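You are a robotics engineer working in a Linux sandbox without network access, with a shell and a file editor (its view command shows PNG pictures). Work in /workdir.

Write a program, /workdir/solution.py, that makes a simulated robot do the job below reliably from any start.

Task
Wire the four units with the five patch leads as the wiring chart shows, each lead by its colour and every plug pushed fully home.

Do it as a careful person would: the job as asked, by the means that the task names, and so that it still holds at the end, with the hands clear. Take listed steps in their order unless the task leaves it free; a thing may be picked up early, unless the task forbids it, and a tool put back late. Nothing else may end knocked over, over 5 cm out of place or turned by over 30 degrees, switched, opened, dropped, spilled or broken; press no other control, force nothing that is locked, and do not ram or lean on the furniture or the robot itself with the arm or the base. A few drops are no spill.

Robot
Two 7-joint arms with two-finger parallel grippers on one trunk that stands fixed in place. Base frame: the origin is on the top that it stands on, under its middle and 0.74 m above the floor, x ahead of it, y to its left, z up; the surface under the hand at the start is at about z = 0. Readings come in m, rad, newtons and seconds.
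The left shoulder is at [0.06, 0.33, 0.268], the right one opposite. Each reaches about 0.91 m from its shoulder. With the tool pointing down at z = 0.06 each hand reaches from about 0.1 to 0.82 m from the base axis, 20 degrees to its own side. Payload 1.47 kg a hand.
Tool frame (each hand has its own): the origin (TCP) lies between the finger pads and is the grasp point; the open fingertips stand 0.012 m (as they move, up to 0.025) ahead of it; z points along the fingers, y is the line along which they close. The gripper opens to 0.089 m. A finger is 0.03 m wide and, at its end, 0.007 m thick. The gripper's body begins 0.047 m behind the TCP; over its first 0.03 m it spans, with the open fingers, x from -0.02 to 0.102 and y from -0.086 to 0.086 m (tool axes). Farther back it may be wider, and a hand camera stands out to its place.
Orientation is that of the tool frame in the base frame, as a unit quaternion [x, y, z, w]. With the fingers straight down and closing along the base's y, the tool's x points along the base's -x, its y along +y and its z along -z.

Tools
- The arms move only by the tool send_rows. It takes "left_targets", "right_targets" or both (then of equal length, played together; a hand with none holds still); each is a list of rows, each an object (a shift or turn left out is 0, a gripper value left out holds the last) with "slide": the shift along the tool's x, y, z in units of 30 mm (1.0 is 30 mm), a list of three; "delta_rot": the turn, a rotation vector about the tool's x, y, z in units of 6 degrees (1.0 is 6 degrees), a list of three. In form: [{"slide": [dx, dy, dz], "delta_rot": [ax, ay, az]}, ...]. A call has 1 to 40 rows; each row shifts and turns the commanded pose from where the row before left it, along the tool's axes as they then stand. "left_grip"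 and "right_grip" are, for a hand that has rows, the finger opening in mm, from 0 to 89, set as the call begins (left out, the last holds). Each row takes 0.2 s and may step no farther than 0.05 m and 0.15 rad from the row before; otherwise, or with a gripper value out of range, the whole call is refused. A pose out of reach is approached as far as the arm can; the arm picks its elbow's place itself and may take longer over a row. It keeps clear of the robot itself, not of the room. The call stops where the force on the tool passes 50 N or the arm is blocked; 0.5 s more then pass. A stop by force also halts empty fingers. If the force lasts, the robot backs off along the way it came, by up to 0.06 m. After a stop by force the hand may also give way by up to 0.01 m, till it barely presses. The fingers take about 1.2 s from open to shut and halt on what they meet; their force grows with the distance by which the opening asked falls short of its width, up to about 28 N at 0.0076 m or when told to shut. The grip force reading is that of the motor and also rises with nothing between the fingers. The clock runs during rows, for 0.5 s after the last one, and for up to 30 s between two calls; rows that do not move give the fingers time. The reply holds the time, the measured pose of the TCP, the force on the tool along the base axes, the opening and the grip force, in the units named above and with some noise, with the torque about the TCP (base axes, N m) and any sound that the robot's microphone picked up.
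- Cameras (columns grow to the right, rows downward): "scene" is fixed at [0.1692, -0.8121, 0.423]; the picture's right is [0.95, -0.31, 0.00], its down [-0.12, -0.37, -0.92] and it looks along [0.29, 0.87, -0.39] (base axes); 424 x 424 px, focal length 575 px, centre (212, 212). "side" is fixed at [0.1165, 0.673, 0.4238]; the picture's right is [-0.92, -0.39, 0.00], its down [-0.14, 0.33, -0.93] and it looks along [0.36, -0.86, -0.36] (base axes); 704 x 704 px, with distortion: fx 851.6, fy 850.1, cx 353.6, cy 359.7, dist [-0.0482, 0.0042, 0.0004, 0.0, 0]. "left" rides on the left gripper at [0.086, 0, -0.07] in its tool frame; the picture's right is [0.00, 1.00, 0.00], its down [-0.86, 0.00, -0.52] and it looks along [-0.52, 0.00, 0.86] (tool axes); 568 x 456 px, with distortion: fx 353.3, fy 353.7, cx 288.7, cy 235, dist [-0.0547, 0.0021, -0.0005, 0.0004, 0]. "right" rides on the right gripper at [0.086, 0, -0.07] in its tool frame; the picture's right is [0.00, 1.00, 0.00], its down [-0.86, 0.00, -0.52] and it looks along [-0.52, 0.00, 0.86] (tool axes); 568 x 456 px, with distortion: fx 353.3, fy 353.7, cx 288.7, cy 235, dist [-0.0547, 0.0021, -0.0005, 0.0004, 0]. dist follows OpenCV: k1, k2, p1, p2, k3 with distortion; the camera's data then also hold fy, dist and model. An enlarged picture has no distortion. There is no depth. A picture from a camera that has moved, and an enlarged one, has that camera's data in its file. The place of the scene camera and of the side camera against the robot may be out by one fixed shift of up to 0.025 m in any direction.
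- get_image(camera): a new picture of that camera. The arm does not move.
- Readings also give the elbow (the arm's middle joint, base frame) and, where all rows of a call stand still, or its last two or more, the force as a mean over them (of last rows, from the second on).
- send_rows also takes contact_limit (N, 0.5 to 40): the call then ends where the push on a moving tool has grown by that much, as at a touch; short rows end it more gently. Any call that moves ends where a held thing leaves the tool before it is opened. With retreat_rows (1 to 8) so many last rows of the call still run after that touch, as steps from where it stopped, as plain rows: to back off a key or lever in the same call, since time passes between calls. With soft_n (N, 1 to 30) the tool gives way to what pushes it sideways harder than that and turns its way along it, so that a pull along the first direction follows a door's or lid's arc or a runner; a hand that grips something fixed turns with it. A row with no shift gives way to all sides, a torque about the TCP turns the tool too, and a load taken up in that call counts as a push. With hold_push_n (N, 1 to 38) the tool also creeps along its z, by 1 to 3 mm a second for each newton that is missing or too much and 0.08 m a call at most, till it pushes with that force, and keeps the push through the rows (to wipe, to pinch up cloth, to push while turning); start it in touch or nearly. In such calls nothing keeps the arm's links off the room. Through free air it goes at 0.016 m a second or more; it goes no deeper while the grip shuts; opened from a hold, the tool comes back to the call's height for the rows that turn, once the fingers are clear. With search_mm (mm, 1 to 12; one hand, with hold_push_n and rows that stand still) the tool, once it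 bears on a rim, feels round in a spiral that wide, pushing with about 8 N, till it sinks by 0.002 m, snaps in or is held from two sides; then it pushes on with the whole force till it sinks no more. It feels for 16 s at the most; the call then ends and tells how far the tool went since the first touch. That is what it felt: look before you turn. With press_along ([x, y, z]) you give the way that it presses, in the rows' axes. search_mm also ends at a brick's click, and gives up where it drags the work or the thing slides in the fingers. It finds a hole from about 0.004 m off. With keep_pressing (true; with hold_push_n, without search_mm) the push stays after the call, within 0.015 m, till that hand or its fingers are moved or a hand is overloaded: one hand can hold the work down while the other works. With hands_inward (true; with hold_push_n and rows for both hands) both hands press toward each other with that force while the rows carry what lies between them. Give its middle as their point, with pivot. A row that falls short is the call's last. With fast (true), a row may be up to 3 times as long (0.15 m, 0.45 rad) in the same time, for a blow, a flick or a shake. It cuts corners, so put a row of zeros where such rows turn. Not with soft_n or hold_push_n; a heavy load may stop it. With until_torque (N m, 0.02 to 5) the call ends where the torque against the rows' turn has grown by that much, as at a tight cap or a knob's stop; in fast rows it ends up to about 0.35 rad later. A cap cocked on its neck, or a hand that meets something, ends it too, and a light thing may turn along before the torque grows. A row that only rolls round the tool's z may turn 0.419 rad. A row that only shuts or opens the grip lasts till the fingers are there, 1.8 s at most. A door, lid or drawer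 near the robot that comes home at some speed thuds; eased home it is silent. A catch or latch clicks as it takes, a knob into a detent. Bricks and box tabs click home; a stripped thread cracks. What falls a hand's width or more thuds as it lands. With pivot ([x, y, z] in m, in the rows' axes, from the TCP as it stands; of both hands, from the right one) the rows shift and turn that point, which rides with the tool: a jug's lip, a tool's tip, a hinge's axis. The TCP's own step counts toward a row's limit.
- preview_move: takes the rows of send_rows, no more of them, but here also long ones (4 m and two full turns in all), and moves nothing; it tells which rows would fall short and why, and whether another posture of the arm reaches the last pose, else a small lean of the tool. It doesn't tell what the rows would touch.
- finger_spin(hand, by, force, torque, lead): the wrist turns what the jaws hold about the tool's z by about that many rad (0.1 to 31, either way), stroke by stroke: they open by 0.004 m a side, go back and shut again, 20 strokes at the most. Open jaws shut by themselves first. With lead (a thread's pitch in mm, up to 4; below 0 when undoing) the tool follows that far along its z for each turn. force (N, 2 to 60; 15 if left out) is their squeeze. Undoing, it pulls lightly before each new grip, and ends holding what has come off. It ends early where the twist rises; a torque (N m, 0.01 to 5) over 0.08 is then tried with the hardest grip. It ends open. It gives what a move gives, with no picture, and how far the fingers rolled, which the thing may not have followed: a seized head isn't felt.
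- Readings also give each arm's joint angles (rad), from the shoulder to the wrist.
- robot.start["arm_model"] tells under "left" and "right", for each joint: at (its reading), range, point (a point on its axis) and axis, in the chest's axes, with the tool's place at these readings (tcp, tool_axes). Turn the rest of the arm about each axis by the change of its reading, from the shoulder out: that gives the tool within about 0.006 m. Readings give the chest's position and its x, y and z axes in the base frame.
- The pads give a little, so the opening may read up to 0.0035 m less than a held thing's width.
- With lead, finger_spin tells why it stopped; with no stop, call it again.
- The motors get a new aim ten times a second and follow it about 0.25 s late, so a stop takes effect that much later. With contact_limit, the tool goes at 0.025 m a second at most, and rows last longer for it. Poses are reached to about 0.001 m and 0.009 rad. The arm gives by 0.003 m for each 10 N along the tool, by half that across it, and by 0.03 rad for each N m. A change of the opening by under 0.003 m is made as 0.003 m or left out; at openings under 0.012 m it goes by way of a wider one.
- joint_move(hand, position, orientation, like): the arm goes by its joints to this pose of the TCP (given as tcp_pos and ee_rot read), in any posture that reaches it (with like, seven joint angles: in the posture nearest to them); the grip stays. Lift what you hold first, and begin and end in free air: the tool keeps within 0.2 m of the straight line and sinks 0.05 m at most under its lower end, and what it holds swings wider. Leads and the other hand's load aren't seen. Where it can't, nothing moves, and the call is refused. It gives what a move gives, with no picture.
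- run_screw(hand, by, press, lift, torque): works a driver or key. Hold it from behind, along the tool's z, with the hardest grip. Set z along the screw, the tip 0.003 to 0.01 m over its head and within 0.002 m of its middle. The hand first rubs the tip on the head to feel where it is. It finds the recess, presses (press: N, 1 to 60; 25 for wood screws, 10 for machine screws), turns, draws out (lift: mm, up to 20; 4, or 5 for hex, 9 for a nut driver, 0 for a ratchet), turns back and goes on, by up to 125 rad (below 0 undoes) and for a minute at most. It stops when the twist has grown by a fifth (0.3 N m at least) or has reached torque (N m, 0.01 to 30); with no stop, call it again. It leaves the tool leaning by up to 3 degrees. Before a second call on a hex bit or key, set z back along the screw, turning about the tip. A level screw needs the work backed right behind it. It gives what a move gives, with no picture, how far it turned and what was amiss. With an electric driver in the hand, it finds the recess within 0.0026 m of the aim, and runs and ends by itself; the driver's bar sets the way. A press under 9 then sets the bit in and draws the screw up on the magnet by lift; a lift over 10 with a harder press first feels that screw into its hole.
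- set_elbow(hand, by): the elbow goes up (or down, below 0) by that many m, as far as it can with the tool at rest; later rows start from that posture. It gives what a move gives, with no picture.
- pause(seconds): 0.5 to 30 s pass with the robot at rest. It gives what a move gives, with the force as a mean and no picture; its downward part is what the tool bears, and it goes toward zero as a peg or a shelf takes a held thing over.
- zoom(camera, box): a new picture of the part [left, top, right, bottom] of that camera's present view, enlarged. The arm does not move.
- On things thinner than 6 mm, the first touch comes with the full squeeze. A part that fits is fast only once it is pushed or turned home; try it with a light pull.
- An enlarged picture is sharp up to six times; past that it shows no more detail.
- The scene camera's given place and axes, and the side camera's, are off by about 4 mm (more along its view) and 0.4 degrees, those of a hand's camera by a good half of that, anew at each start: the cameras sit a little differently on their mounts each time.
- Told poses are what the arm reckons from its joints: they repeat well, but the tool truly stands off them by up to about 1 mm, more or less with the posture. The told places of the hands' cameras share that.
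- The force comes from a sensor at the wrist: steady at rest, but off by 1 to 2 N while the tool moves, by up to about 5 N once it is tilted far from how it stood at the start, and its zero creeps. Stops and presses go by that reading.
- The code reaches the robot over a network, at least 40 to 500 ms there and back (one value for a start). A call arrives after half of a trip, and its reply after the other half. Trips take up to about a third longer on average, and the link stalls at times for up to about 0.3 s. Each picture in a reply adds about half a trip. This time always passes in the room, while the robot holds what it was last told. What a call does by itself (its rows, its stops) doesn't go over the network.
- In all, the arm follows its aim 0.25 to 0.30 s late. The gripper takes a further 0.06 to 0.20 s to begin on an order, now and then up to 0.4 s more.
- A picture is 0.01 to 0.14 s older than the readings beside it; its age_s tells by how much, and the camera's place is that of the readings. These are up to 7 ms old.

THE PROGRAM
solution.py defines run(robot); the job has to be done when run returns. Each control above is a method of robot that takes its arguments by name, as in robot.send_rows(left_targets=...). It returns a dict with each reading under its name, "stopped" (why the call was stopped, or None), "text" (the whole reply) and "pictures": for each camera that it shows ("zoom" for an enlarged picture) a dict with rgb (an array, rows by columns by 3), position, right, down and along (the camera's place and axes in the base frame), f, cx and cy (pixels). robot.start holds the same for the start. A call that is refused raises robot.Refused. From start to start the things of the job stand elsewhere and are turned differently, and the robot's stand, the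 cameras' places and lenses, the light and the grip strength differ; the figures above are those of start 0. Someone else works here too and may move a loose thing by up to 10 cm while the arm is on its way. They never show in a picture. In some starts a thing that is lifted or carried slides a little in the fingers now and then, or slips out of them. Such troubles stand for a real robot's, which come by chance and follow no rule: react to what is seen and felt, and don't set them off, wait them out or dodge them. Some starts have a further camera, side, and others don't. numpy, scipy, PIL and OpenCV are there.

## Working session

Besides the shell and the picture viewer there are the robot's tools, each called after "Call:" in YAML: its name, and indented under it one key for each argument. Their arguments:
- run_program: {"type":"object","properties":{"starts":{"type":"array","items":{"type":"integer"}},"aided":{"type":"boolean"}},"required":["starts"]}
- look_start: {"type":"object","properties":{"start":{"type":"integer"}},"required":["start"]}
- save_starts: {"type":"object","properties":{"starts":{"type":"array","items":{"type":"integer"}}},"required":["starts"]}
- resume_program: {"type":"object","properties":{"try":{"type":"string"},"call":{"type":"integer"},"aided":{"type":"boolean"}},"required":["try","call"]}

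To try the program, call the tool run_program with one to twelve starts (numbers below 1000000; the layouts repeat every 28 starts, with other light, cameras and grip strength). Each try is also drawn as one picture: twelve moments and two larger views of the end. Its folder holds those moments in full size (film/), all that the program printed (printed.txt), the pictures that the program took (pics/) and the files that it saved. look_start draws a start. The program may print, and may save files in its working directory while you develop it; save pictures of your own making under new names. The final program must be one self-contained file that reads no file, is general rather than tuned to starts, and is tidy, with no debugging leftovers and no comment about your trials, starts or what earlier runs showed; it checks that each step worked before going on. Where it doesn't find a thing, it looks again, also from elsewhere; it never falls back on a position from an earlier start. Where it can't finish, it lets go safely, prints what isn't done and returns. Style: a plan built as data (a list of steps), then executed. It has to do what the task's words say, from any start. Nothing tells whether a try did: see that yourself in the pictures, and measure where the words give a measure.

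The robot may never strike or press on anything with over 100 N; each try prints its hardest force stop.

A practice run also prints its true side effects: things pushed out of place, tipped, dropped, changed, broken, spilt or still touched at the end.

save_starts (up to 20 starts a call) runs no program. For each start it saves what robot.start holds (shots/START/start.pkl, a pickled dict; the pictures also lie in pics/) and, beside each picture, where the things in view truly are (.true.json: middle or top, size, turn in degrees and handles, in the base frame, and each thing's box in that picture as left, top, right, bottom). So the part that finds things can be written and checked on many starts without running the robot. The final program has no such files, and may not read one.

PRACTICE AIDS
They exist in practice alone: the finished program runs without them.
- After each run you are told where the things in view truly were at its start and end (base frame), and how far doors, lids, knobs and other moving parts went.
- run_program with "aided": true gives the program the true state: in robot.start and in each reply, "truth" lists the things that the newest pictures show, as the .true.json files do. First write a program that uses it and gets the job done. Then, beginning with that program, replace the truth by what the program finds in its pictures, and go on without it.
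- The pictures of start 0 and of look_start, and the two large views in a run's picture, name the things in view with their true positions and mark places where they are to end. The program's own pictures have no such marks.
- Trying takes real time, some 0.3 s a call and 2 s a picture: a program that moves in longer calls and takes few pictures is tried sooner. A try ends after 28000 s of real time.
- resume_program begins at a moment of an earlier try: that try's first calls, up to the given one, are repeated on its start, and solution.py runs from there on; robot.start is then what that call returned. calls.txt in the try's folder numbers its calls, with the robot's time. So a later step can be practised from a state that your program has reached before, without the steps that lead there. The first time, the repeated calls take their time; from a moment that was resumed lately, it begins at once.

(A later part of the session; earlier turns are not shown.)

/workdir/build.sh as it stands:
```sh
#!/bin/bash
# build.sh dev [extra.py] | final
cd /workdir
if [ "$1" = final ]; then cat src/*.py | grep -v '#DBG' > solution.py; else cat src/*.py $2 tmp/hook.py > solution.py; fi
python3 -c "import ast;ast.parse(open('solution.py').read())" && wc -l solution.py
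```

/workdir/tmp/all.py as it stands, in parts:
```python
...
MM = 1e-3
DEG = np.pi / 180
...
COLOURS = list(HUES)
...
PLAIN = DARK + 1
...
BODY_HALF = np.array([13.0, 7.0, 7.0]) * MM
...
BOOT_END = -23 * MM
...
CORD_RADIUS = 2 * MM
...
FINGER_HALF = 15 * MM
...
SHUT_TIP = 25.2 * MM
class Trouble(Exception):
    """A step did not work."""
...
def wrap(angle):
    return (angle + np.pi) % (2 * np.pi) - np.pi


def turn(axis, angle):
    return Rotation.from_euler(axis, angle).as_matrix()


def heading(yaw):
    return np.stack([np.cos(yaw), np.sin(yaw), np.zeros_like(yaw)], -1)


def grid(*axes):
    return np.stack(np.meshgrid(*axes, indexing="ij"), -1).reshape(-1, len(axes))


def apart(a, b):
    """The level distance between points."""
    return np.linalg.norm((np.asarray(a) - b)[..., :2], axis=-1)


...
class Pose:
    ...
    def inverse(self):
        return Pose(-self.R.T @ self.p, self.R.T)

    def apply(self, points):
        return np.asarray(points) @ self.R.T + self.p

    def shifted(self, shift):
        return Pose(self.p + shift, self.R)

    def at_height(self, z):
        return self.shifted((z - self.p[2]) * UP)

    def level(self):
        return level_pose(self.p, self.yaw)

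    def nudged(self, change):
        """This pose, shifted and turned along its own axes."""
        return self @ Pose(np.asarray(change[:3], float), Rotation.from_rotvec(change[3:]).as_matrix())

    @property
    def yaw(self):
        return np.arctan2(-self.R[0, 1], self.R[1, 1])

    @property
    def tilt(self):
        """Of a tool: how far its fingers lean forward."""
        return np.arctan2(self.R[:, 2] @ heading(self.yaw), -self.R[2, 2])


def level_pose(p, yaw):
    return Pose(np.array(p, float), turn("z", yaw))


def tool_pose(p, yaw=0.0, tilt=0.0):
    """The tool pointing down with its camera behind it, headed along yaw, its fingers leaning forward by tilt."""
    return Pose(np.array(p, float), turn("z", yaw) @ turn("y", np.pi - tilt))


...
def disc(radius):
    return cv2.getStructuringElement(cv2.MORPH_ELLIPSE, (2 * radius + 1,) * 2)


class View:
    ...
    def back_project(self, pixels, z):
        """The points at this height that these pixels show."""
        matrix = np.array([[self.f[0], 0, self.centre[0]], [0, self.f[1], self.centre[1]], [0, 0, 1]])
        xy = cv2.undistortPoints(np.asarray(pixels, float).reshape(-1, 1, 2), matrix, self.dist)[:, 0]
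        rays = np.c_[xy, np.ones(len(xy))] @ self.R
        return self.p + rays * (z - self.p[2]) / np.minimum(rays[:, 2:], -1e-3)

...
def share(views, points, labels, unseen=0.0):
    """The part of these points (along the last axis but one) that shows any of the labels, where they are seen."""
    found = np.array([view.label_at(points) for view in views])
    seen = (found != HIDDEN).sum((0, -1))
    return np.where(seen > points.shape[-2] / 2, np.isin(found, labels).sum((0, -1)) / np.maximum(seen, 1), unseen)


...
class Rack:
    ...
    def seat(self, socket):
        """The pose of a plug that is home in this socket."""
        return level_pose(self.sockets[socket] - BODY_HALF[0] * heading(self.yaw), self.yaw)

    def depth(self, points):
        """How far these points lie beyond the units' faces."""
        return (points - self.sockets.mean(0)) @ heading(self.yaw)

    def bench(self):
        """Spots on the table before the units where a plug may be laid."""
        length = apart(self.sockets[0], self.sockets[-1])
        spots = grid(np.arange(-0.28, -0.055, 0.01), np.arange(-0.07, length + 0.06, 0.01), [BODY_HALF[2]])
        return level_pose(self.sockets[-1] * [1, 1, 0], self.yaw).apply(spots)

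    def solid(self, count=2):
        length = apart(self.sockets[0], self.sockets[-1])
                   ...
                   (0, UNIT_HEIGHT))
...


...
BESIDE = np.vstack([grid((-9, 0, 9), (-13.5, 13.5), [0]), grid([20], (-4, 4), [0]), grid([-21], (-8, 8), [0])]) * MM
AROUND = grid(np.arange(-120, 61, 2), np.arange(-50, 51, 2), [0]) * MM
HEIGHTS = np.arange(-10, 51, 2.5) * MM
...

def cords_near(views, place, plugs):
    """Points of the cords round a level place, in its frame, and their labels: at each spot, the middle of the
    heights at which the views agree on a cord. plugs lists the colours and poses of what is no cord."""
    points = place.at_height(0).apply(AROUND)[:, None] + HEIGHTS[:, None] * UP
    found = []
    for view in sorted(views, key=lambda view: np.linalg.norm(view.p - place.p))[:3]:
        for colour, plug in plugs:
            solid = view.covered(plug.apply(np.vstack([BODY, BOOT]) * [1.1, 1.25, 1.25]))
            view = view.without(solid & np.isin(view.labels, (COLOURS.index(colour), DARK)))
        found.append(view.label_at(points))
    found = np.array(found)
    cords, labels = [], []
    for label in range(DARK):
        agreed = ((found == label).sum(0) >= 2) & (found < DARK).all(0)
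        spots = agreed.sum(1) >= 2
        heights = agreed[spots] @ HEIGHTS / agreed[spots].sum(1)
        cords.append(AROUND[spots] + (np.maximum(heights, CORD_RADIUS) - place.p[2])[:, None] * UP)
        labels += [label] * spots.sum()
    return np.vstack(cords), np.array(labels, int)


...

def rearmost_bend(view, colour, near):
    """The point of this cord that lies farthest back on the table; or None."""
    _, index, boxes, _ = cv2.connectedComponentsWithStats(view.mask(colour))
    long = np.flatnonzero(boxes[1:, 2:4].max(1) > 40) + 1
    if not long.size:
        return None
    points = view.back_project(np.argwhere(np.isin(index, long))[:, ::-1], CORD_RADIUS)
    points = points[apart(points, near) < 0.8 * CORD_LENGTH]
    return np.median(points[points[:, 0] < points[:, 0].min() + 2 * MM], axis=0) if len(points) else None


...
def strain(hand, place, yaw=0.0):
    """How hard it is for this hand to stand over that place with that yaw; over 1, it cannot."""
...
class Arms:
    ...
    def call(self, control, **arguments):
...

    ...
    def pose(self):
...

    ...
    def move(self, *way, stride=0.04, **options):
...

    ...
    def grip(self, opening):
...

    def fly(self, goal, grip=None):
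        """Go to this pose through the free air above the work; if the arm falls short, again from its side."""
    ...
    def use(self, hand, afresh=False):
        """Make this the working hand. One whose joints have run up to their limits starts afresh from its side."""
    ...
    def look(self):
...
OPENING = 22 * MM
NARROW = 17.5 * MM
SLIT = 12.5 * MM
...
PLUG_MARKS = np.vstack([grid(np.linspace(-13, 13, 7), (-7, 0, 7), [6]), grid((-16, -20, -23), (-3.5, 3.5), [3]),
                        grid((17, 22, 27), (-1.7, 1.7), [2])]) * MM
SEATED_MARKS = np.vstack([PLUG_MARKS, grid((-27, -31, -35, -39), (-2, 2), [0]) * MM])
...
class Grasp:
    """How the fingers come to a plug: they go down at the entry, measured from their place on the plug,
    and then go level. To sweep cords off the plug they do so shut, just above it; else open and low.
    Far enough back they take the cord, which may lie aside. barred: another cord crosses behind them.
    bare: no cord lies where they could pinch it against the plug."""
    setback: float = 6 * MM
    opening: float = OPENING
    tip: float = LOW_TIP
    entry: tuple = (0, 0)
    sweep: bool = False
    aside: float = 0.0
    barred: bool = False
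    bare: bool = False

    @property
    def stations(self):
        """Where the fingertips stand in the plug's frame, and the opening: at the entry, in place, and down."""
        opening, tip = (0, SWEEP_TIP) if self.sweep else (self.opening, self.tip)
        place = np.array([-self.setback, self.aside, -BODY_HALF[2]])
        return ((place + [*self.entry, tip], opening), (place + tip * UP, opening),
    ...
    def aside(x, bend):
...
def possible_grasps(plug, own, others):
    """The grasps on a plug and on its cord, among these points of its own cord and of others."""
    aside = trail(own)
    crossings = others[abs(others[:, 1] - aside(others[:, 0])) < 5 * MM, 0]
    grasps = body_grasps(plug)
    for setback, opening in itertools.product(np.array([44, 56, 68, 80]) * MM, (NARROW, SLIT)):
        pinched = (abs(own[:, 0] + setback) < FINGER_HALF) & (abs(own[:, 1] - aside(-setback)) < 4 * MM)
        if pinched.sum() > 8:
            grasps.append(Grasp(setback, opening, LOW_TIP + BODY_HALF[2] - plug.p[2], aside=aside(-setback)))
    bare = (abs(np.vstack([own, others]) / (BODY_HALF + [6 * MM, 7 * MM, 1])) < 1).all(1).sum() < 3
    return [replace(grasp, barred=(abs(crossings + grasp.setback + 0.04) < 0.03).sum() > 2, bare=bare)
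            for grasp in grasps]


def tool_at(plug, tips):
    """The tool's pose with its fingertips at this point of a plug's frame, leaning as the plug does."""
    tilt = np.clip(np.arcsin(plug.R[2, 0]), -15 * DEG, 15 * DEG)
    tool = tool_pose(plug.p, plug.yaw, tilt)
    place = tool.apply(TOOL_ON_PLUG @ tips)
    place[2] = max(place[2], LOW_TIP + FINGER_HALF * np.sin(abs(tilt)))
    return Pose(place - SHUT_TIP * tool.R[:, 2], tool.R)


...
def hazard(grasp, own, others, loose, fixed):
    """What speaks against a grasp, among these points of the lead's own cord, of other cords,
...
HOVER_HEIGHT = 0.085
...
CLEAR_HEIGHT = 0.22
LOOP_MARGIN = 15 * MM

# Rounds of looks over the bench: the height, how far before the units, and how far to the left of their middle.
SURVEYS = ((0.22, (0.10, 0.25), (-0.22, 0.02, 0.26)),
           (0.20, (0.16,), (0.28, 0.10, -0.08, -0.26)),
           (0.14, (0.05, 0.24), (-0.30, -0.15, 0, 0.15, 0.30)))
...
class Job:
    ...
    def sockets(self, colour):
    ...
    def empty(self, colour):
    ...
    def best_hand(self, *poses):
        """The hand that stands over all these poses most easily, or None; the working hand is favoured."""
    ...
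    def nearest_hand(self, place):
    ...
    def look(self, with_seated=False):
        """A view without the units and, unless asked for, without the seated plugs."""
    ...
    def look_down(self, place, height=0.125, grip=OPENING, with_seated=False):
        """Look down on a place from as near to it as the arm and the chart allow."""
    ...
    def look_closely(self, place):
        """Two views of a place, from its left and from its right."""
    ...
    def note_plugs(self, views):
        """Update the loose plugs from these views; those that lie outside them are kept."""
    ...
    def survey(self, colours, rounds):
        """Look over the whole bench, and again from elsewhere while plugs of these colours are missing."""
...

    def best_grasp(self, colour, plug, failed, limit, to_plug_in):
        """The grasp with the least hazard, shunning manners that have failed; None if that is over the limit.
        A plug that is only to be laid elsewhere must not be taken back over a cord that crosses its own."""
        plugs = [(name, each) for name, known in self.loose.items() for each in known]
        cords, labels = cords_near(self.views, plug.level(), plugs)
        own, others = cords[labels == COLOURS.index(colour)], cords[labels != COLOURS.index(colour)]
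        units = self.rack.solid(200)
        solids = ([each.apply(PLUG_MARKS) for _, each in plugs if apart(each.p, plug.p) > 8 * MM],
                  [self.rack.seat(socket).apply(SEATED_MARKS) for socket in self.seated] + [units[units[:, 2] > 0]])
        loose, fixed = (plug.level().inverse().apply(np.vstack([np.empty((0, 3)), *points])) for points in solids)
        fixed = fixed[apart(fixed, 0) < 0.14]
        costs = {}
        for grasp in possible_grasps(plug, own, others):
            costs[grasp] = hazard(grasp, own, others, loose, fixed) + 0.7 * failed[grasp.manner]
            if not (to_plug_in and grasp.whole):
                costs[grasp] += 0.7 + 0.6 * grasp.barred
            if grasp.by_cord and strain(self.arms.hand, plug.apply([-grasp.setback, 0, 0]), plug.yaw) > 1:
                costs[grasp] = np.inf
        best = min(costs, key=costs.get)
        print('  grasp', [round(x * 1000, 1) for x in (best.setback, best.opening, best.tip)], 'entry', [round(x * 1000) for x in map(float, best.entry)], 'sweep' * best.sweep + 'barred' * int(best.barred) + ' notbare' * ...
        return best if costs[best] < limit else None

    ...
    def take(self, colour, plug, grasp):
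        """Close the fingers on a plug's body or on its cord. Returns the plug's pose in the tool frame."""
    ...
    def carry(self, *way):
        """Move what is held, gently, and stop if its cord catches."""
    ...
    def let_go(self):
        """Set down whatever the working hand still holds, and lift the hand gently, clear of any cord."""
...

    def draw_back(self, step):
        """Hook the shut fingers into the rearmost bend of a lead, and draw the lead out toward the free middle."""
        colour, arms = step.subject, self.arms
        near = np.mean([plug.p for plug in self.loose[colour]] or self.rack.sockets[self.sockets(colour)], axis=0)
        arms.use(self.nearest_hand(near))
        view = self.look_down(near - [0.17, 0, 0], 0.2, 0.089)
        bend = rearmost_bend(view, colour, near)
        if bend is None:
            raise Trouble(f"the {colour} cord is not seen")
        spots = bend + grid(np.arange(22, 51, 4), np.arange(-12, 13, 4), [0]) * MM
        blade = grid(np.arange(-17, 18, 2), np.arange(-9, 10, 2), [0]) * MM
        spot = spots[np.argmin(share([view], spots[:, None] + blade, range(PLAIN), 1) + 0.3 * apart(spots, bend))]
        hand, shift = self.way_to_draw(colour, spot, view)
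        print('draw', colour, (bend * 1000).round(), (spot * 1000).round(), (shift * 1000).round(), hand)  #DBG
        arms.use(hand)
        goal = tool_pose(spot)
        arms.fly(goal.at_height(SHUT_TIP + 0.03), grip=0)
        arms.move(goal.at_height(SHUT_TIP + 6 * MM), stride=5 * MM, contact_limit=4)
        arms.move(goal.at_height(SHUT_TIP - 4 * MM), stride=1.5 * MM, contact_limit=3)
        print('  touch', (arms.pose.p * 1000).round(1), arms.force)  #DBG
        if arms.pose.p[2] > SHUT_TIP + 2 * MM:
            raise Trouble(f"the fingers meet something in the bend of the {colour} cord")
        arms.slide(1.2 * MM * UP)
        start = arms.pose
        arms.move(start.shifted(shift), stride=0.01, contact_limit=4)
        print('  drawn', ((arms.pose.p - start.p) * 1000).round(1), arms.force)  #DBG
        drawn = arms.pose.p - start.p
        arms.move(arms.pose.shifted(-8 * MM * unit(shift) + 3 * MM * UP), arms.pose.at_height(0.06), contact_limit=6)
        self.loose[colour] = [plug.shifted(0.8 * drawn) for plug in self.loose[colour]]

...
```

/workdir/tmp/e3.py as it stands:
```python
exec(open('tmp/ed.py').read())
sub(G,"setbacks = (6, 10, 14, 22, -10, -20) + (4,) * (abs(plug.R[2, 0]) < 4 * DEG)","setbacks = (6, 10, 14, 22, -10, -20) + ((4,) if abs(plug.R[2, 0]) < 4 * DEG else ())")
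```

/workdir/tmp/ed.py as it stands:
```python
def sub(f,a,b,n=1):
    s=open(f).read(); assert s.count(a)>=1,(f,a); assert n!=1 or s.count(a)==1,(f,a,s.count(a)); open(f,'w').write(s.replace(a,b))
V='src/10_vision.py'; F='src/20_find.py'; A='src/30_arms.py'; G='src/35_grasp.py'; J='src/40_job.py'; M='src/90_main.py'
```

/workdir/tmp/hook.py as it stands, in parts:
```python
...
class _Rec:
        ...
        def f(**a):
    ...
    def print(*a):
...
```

View /workdir/tmp/a.png

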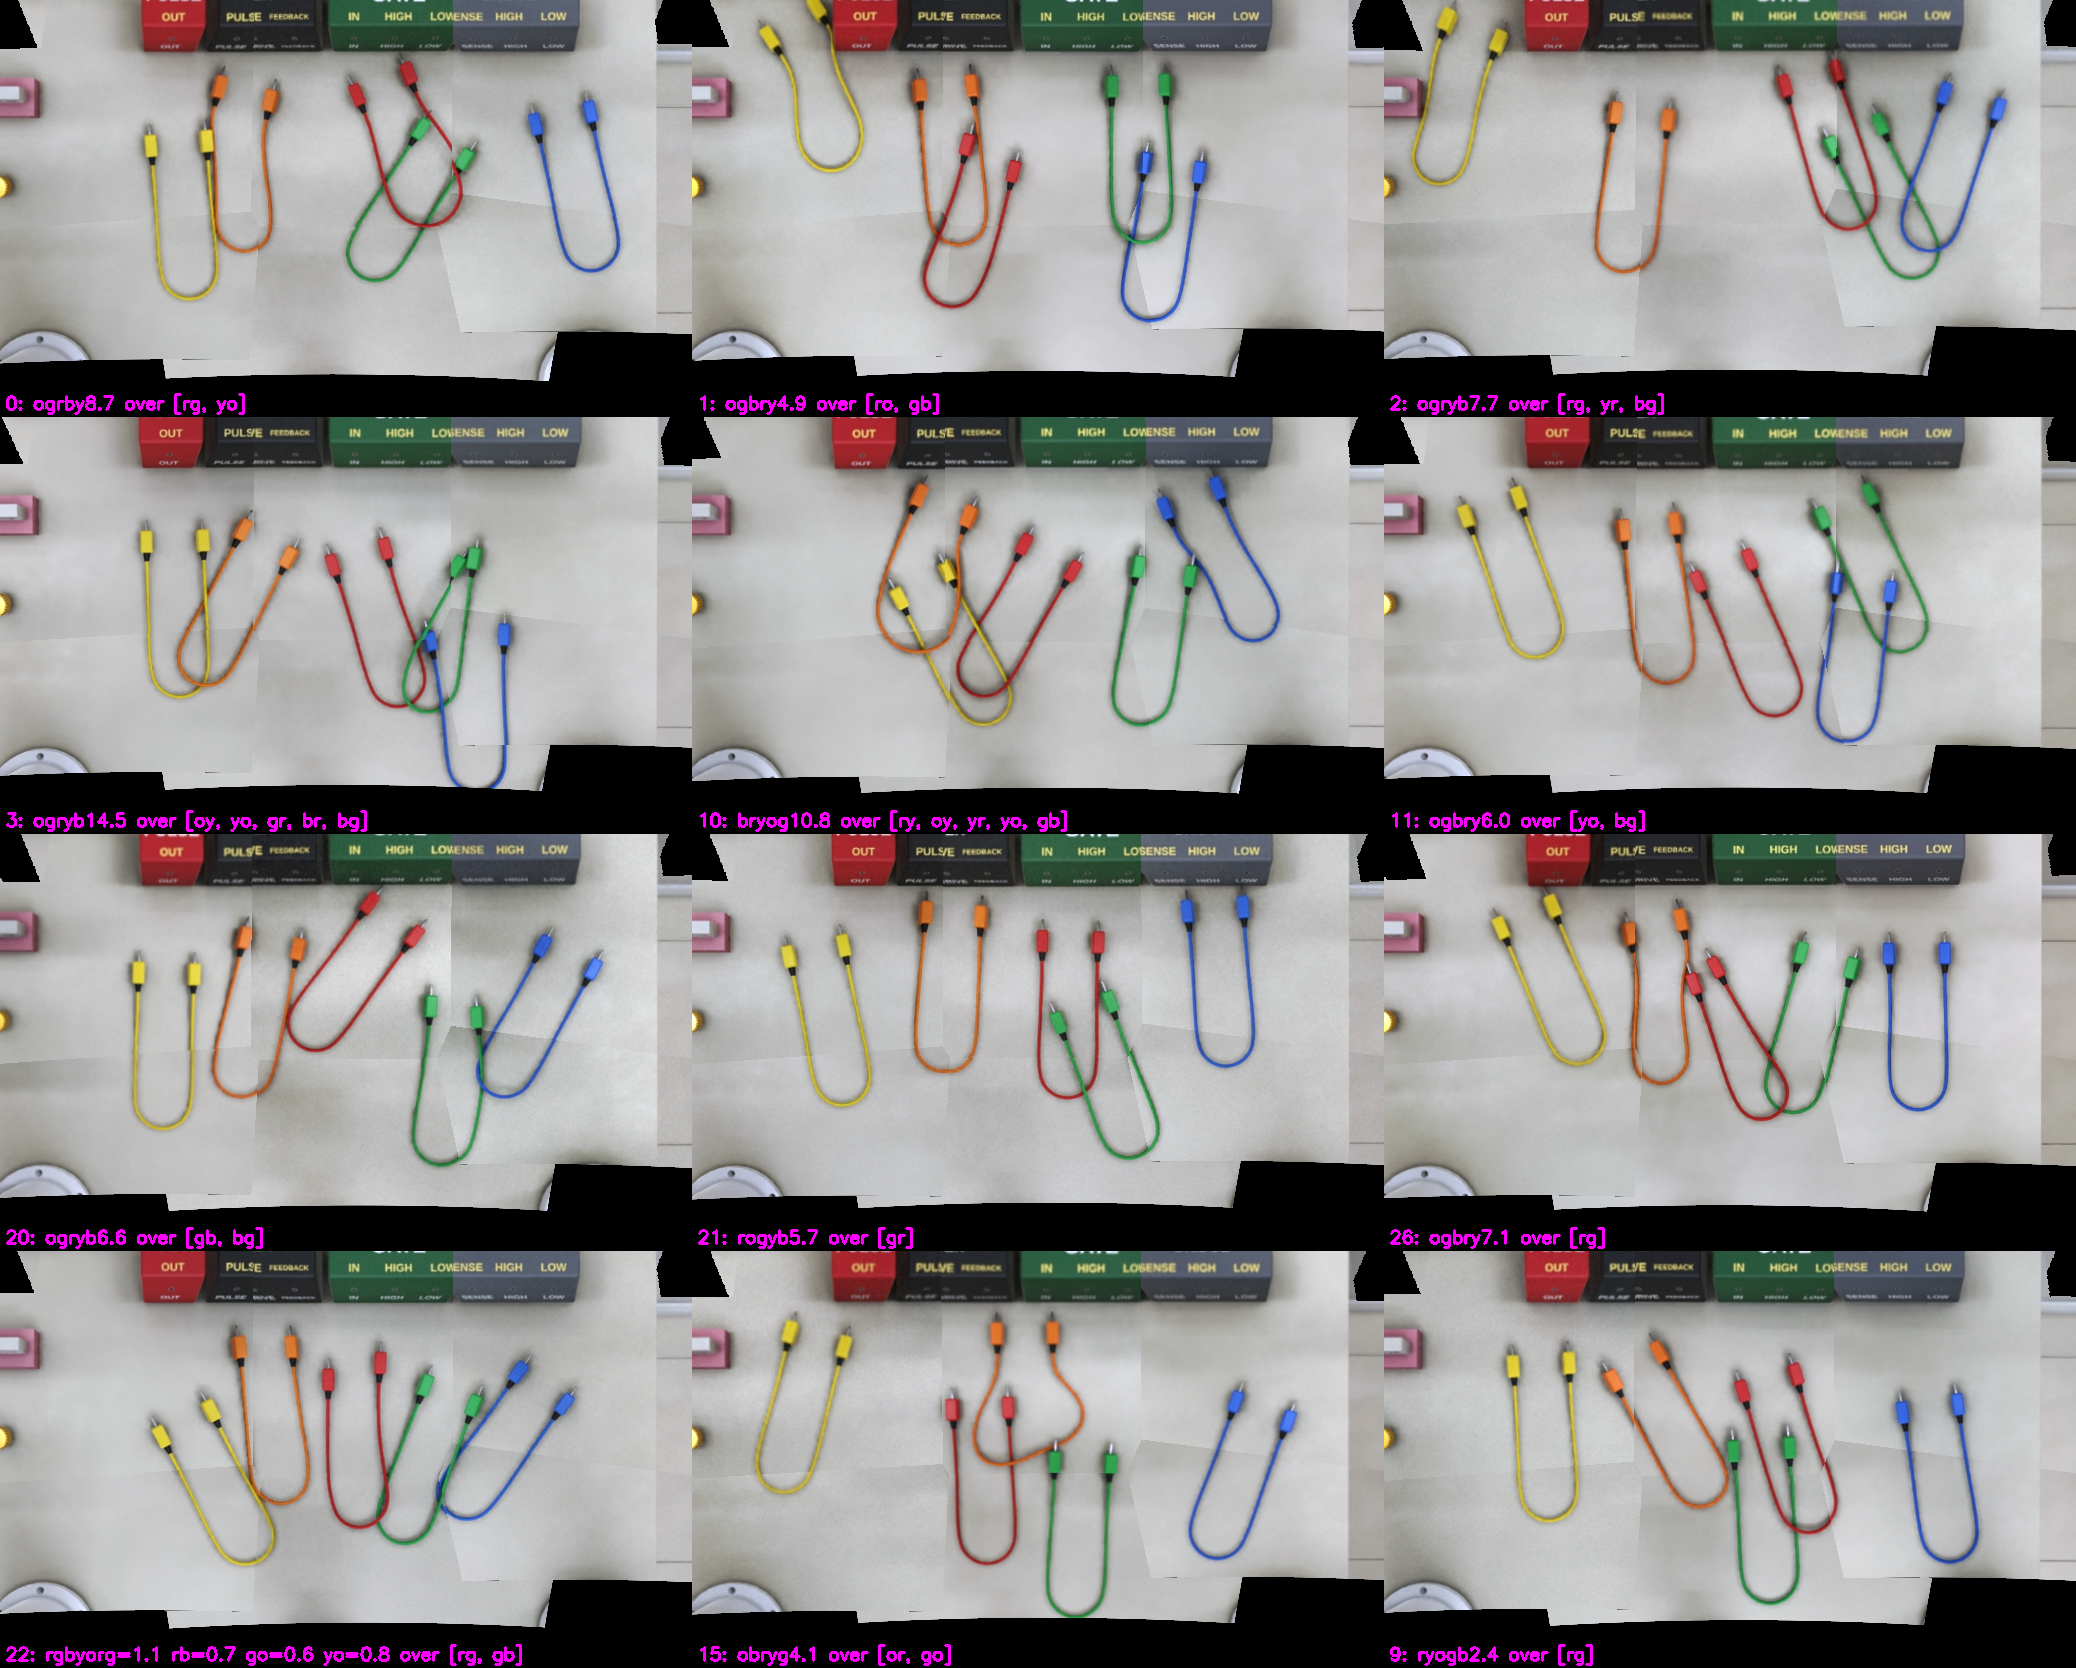

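```bash
cd /workdir && rm -rf tmp/src_v6 && cp -r src tmp/src_v6 && sed -n 60,100p tmp/dev.py && cat > tmp/e4.py <<'E'
exec(open('tmp/ed.py').read())
# grasp: by_cord becomes a field
sub(G,'''    Far enough back they take the cord, which may lie aside. barred: another cord crosses behind them.
''','''    by_cord: they take the cord, which may lie aside. barred: another cord crosses behind them.
''')
sub(G,'''    aside: float = 0.0
''','''    by_cord: bool = False
    aside: float = 0.0
''')
sub(G,'''    @property
    def by_cord(self):
        return self.setback > FINGER_HALF - BOOT_END

''','')
sub(G,"plug.p[2], aside=aside(-setback))","plug.p[2], by_cord=True, aside=aside(-setback))")
sub(G,'''def tool_at(plug, tips):''','''def stretches(points):
    """Level frames along a cord, from points of it: where it is about straight, with x along it either way."""
    frames = []
    for point in points[::3]:
        near = points[apart(points, point) < FINGER_HALF]
        spread, axes = np.linalg.eigh(np.cov(near[:, :2].T)) if len(near) > 12 else (np.ones(2), None)
        if spread[0] < (2.5 * MM) ** 2 and apart(near.mean(0), point) < 2.5 * MM:
            frames += [level_pose(near.mean(0), np.arctan2(y, x)) for x, y in (axes[:, 1], -axes[:, 1])]
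    return frames


def tool_at(plug, tips):''')
# cords_near with a window
sub(F,'''def cords_near(views, place, plugs):''','''def cords_near(views, place, plugs, around):''')
sub(F,"points = place.at_height(0).apply(AROUND)","points = place.at_height(0).apply(around)")
sub(F,"cords.append(AROUND[spots]","cords.append(around[spots]")
sub(F,"AROUND = grid(np.arange(-120, 61, 2), np.arange(-50, 51, 2), [0]) * MM","AROUND_PLUG = grid(np.arange(-120, 61, 2), np.arange(-50, 51, 2), [0]) * MM\nAROUND_CORD = grid(np.arange(-90, 91, 2), np.arange(-90, 91, 2), [0]) * MM")
sub(F,'''def rearmost_bend(''','''def cord_points(views, colour):
    """The places on the table where the views show a long thin line of this colour."""
    points = [np.empty((0, 3))]
    for view in views:
        mask = view.mask(colour)
        thick = cv2.morphologyEx(mask, cv2.MORPH_OPEN, disc(round(4 * MM * view.f[0] / view.p[2]) + 1))
        _, index, boxes, _ = cv2.connectedComponentsWithStats(mask & ~cv2.dilate(thick, disc(3)))
        pixels = np.argwhere(np.isin(index, np.flatnonzero(boxes[1:, 2:4].max(1) > 30) + 1))[::10, ::-1]
        if len(pixels):
            points.append(view.back_project(pixels, CORD_RADIUS))
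    return np.vstack(points)


def rearmost_bend(''')
sub(J,'''        plugs = [(name, each) for name, known in self.loose.items() for each in known]
        cords, labels = cords_near(self.views, plug.level(), plugs)
        own, others = cords[labels == COLOURS.index(colour)], cords[labels != COLOURS.index(colour)]
        units = self.rack.solid(200)
        solids = ([each.apply(PLUG_MARKS) for _, each in plugs if apart(each.p, plug.p) > 8 * MM],
                  [self.rack.seat(socket).apply(SEATED_MARKS) for socket in self.seated] + [units[units[:, 2] > 0]])
        loose, fixed = (plug.level().inverse().apply(np.vstack([np.empty((0, 3)), *points])) for points in solids)
        fixed = fixed[apart(fixed, 0) < 0.14]
        costs = {}
''','''        own, others, loose, fixed = self.surroundings(colour, plug.level(), AROUND_PLUG)
        costs = {}
''')
sub(J,'''    def best_grasp(self''','''    def surroundings(self, colour, place, around):
        """Points round a level place, in its frame: of this lead's cord, of other cords,
        of the loose plugs that lie elsewhere, and of what cannot give way."""
        plugs = [(name, each) for name, known in self.loose.items() for each in known]
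        cords, labels = cords_near(self.views, place, plugs, around)
        units = self.rack.solid(200)
        solids = ([each.apply(PLUG_MARKS) for _, each in plugs if apart(each.p, place.p) > 8 * MM],
                  [self.rack.seat(socket).apply(SEATED_MARKS) for socket in self.seated] + [units[units[:, 2] > 0]])
        loose, fixed = (place.inverse().apply(np.vstack([np.empty((0, 3)), *points])) for points in solids)
        own = labels == COLOURS.index(colour)
        return cords[own], cords[~own], loose, fixed[apart(fixed, 0) < 0.15]

    def off_middle(self, colour, points):
        """About how far these points of a loose lead's cord are from its middle."""
        ends = [plug.p for plug in self.loose[colour]] or [points[points[:, 0].argmax()]]
        return abs(np.min([apart(points, end) for end in ends], axis=0) - LEG)

    def best_pinch(self, colour, shunned):
        """Look closely at the middle of a loose lead. Returns a hand, and a stretch of the cord and a grasp for it."""
        points = cord_points(self.views, colour)
        points = points[[self.best_hand(level_pose(point, 0)) is not None for point in points] & (self.rack.depth(points) < 0)]
        if not len(points):
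            raise Trouble(f"the {colour} cord is not seen")
        place = level_pose(points[self.off_middle(colour, points).argmin()] * [1, 1, 0], 0)
        self.arms.use(self.nearest_hand(place.p))
        self.note_plugs(self.look_closely(place.p))
        things = [place.apply(points) for points in self.surroundings(colour, place, AROUND_CORD)]
        costs = {}
        for stretch, opening in itertools.product(stretches(things[0]), (NARROW, SLIT)):
            if hand := self.best_hand(stretch):
                grasp = Grasp(0, opening, BODY_HALF[2] - 2.5 * MM - (stretch.p[2] < 6 * MM) * (stretch.p[2] - 4 * MM), by_cord=True)
                costs[hand, stretch, grasp] = (
                    hazard(grasp, *map(stretch.inverse().apply, things)) + 6 * self.off_middle(colour, stretch.p[None])[0]
                    + 20 * stretch.p[2] + 0.3 * strain(hand, stretch.p, stretch.yaw) + 0.05 * (hand != self.arms.hand)
                    + 0.7 * sum(apart(stretch.p, each) < 0.015 for each in shunned))
        best = min(costs, key=costs.get, default=None)
        if best is None or costs[best] > 3:
            raise Trouble(f"there is no free stretch of the {colour} cord")
        print('pinch', colour, best[0], (best[1].p * 1000).round(), f'{best[1].yaw / DEG:.0f} open {best[2].opening * 1000} off {self.off_middle(colour, best[1].p[None])[0] * 1000:.0f} cost {costs[best]:.2f}')  #DBG
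        return best

    def best_landing(self, colour, view):
        """Where to lay the lead that hangs from the hand: the tool's pose at the middle of the cord, and the way
        that the plugs will point. They should come to lie on the bare table, within easy reach of their sockets."""
        hand, seats = self.arms.hand, [self.rack.seat(socket) for socket in self.sockets(colour)]
        taken = [label for label in range(PLAIN) if label != COLOURS.index(colour)]
        spots = self.rack.bench()[::2]
        spots = spots[self.rack.depth(spots) < -0.1]
        costs = {}
        for yaw in np.arange(-90, 91, 15) * DEG:
            clutter = share([view], spots[:, None] + LANDING @ turn("z", yaw).T, taken, unseen=0.1)
            for spot, cost in zip(spots, 10 * clutter + 0.25 * abs(yaw) + apart(spots, (seats[0].p + seats[1].p) / 2)):
                bend = spot - LEG * heading(yaw)
                for tool_yaw in (yaw + 90 * DEG, yaw - 90 * DEG):
                    if bend[0] > 0.12 and max(strain(hand, place, tool_yaw) for place in (spot, bend)) < 0.95:
                        costs[tool_pose(bend, tool_yaw), yaw] = cost + 0.05 * abs(wrap(tool_yaw - self.arms.pose.yaw))
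        best = min(costs, key=costs.get)
        print('  landing', ((best[0].p + LEG * heading(best[1])) * 1000).round(), f'{best[1] / DEG:.0f} tool {best[0].yaw / DEG:.0f} cost {costs[best]:.2f}')  #DBG
        return best

    def best_grasp(self''')
sub(J,'''LOOP_MARGIN = 15 * MM
''','''LOOP_MARGIN = 15 * MM
HANG_HEIGHT = 0.33
LEG = 0.19
LANDING = grid(np.arange(-0.05, 0.061, 0.005), np.arange(-0.075, 0.076, 0.005), [0])
''')
sub(J,'''    def draw_back(self, step):''','''    def lay_afresh(self, step):
        """Lift a loose lead by the middle of its cord till it hangs free, and lay it on top of the others."""
        colour, arms = step.subject, self.arms
        self.survey([colour], SURVEYS[:1])  #DBG
        hand, stretch, grasp = self.best_pinch(colour, step.shunned)
        step.shunned.append(stretch.p)
        arms.use(hand)
        arms.fly(tool_pose(stretch.p, stretch.yaw).at_height(HOVER_HEIGHT), grip=grasp.opening)
        self.take(colour, stretch, grasp)
        self.loose[colour].clear()
        self.carry(arms.pose.at_height(HANG_HEIGHT))
        arms.call("get_image", camera="scene")  #DBG
        middle = self.rack.sockets[self.sockets(colour)].mean(0)
        self.carry(tool_pose([middle[0] - 0.2, np.clip(middle[1], -0.15, 0.15), HANG_HEIGHT], tilt=-15 * DEG))
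        goal, yaw = self.best_landing(colour, self.look())
        way = [goal.shifted(ahead * heading(yaw)).at_height(z) for ahead, z in LAYING]
        self.carry(way[0])
        arms.call("get_image", camera="scene")  #DBG
        self.carry(*way[1:])
        arms.move(goal.at_height(SHUT_TIP + 4 * MM), stride=5 * MM, contact_limit=3)
        arms.grip(OPENING)
        self.let_go()
        self.note_plugs([self.look_down(goal.p + 0.6 * LEG * heading(yaw), 0.22, 0.089)])

    def draw_back(self, step):''')
sub(J,'''LEG = 0.19
''','''LEG = 0.19
LAYING = ((0.23, HANG_HEIGHT), (0.22, 0.26), (0.17, 0.21), (0.1, 0.16), (0.04, 0.1), (0, 0.05))
''')
E
python3 tmp/e4.py && ./build.sh dev
```

```text
import re
def TXT(r):
    d=sorted(glob.glob(f'/workdir/runs/{r}*'))[0]
    return open(d+('/log.txt' if os.path.exists(d+'/log.txt') else '/printed.txt')).read()
def OPEN(r):
    """rec, rack; sets the mounts of that run"""
    txt=TXT(r)
    for h in SIDE: OFF[h]=np.array(re.search(h+r"': array\(\[(.*?)\]",txt)[1].split(','),float)*MM
    m=re.search(r'rack \[(.*?)\] \[(.*?)\]',txt); xs=np.array(m[1].split(),float)*MM; ys=np.array(m[2].split(),float)*MM
    return REC(r),Rack(np.c_[np.interp(-ys,-ys[[0,-1]],xs),ys,np.full(10,0.036)],0.0)
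def VS(L,rack,idx):
    idx=[min((k for k,e in enumerate(L) if e[0]=='get_image'),key=lambda k:abs(k-i)) for i in idx]
    vs=[RV(L,i) for i in idx]
    for v in vs: v.hide(rack.solid())
    return vs
def fmt(ps): return ','.join(f'({p.p[0]*1000:.0f} {p.p[1]*1000:.0f} {p.p[2]*1000:.1f} {p.yaw/DEG:.0f})' for p in ps)
1813 solution.py
```

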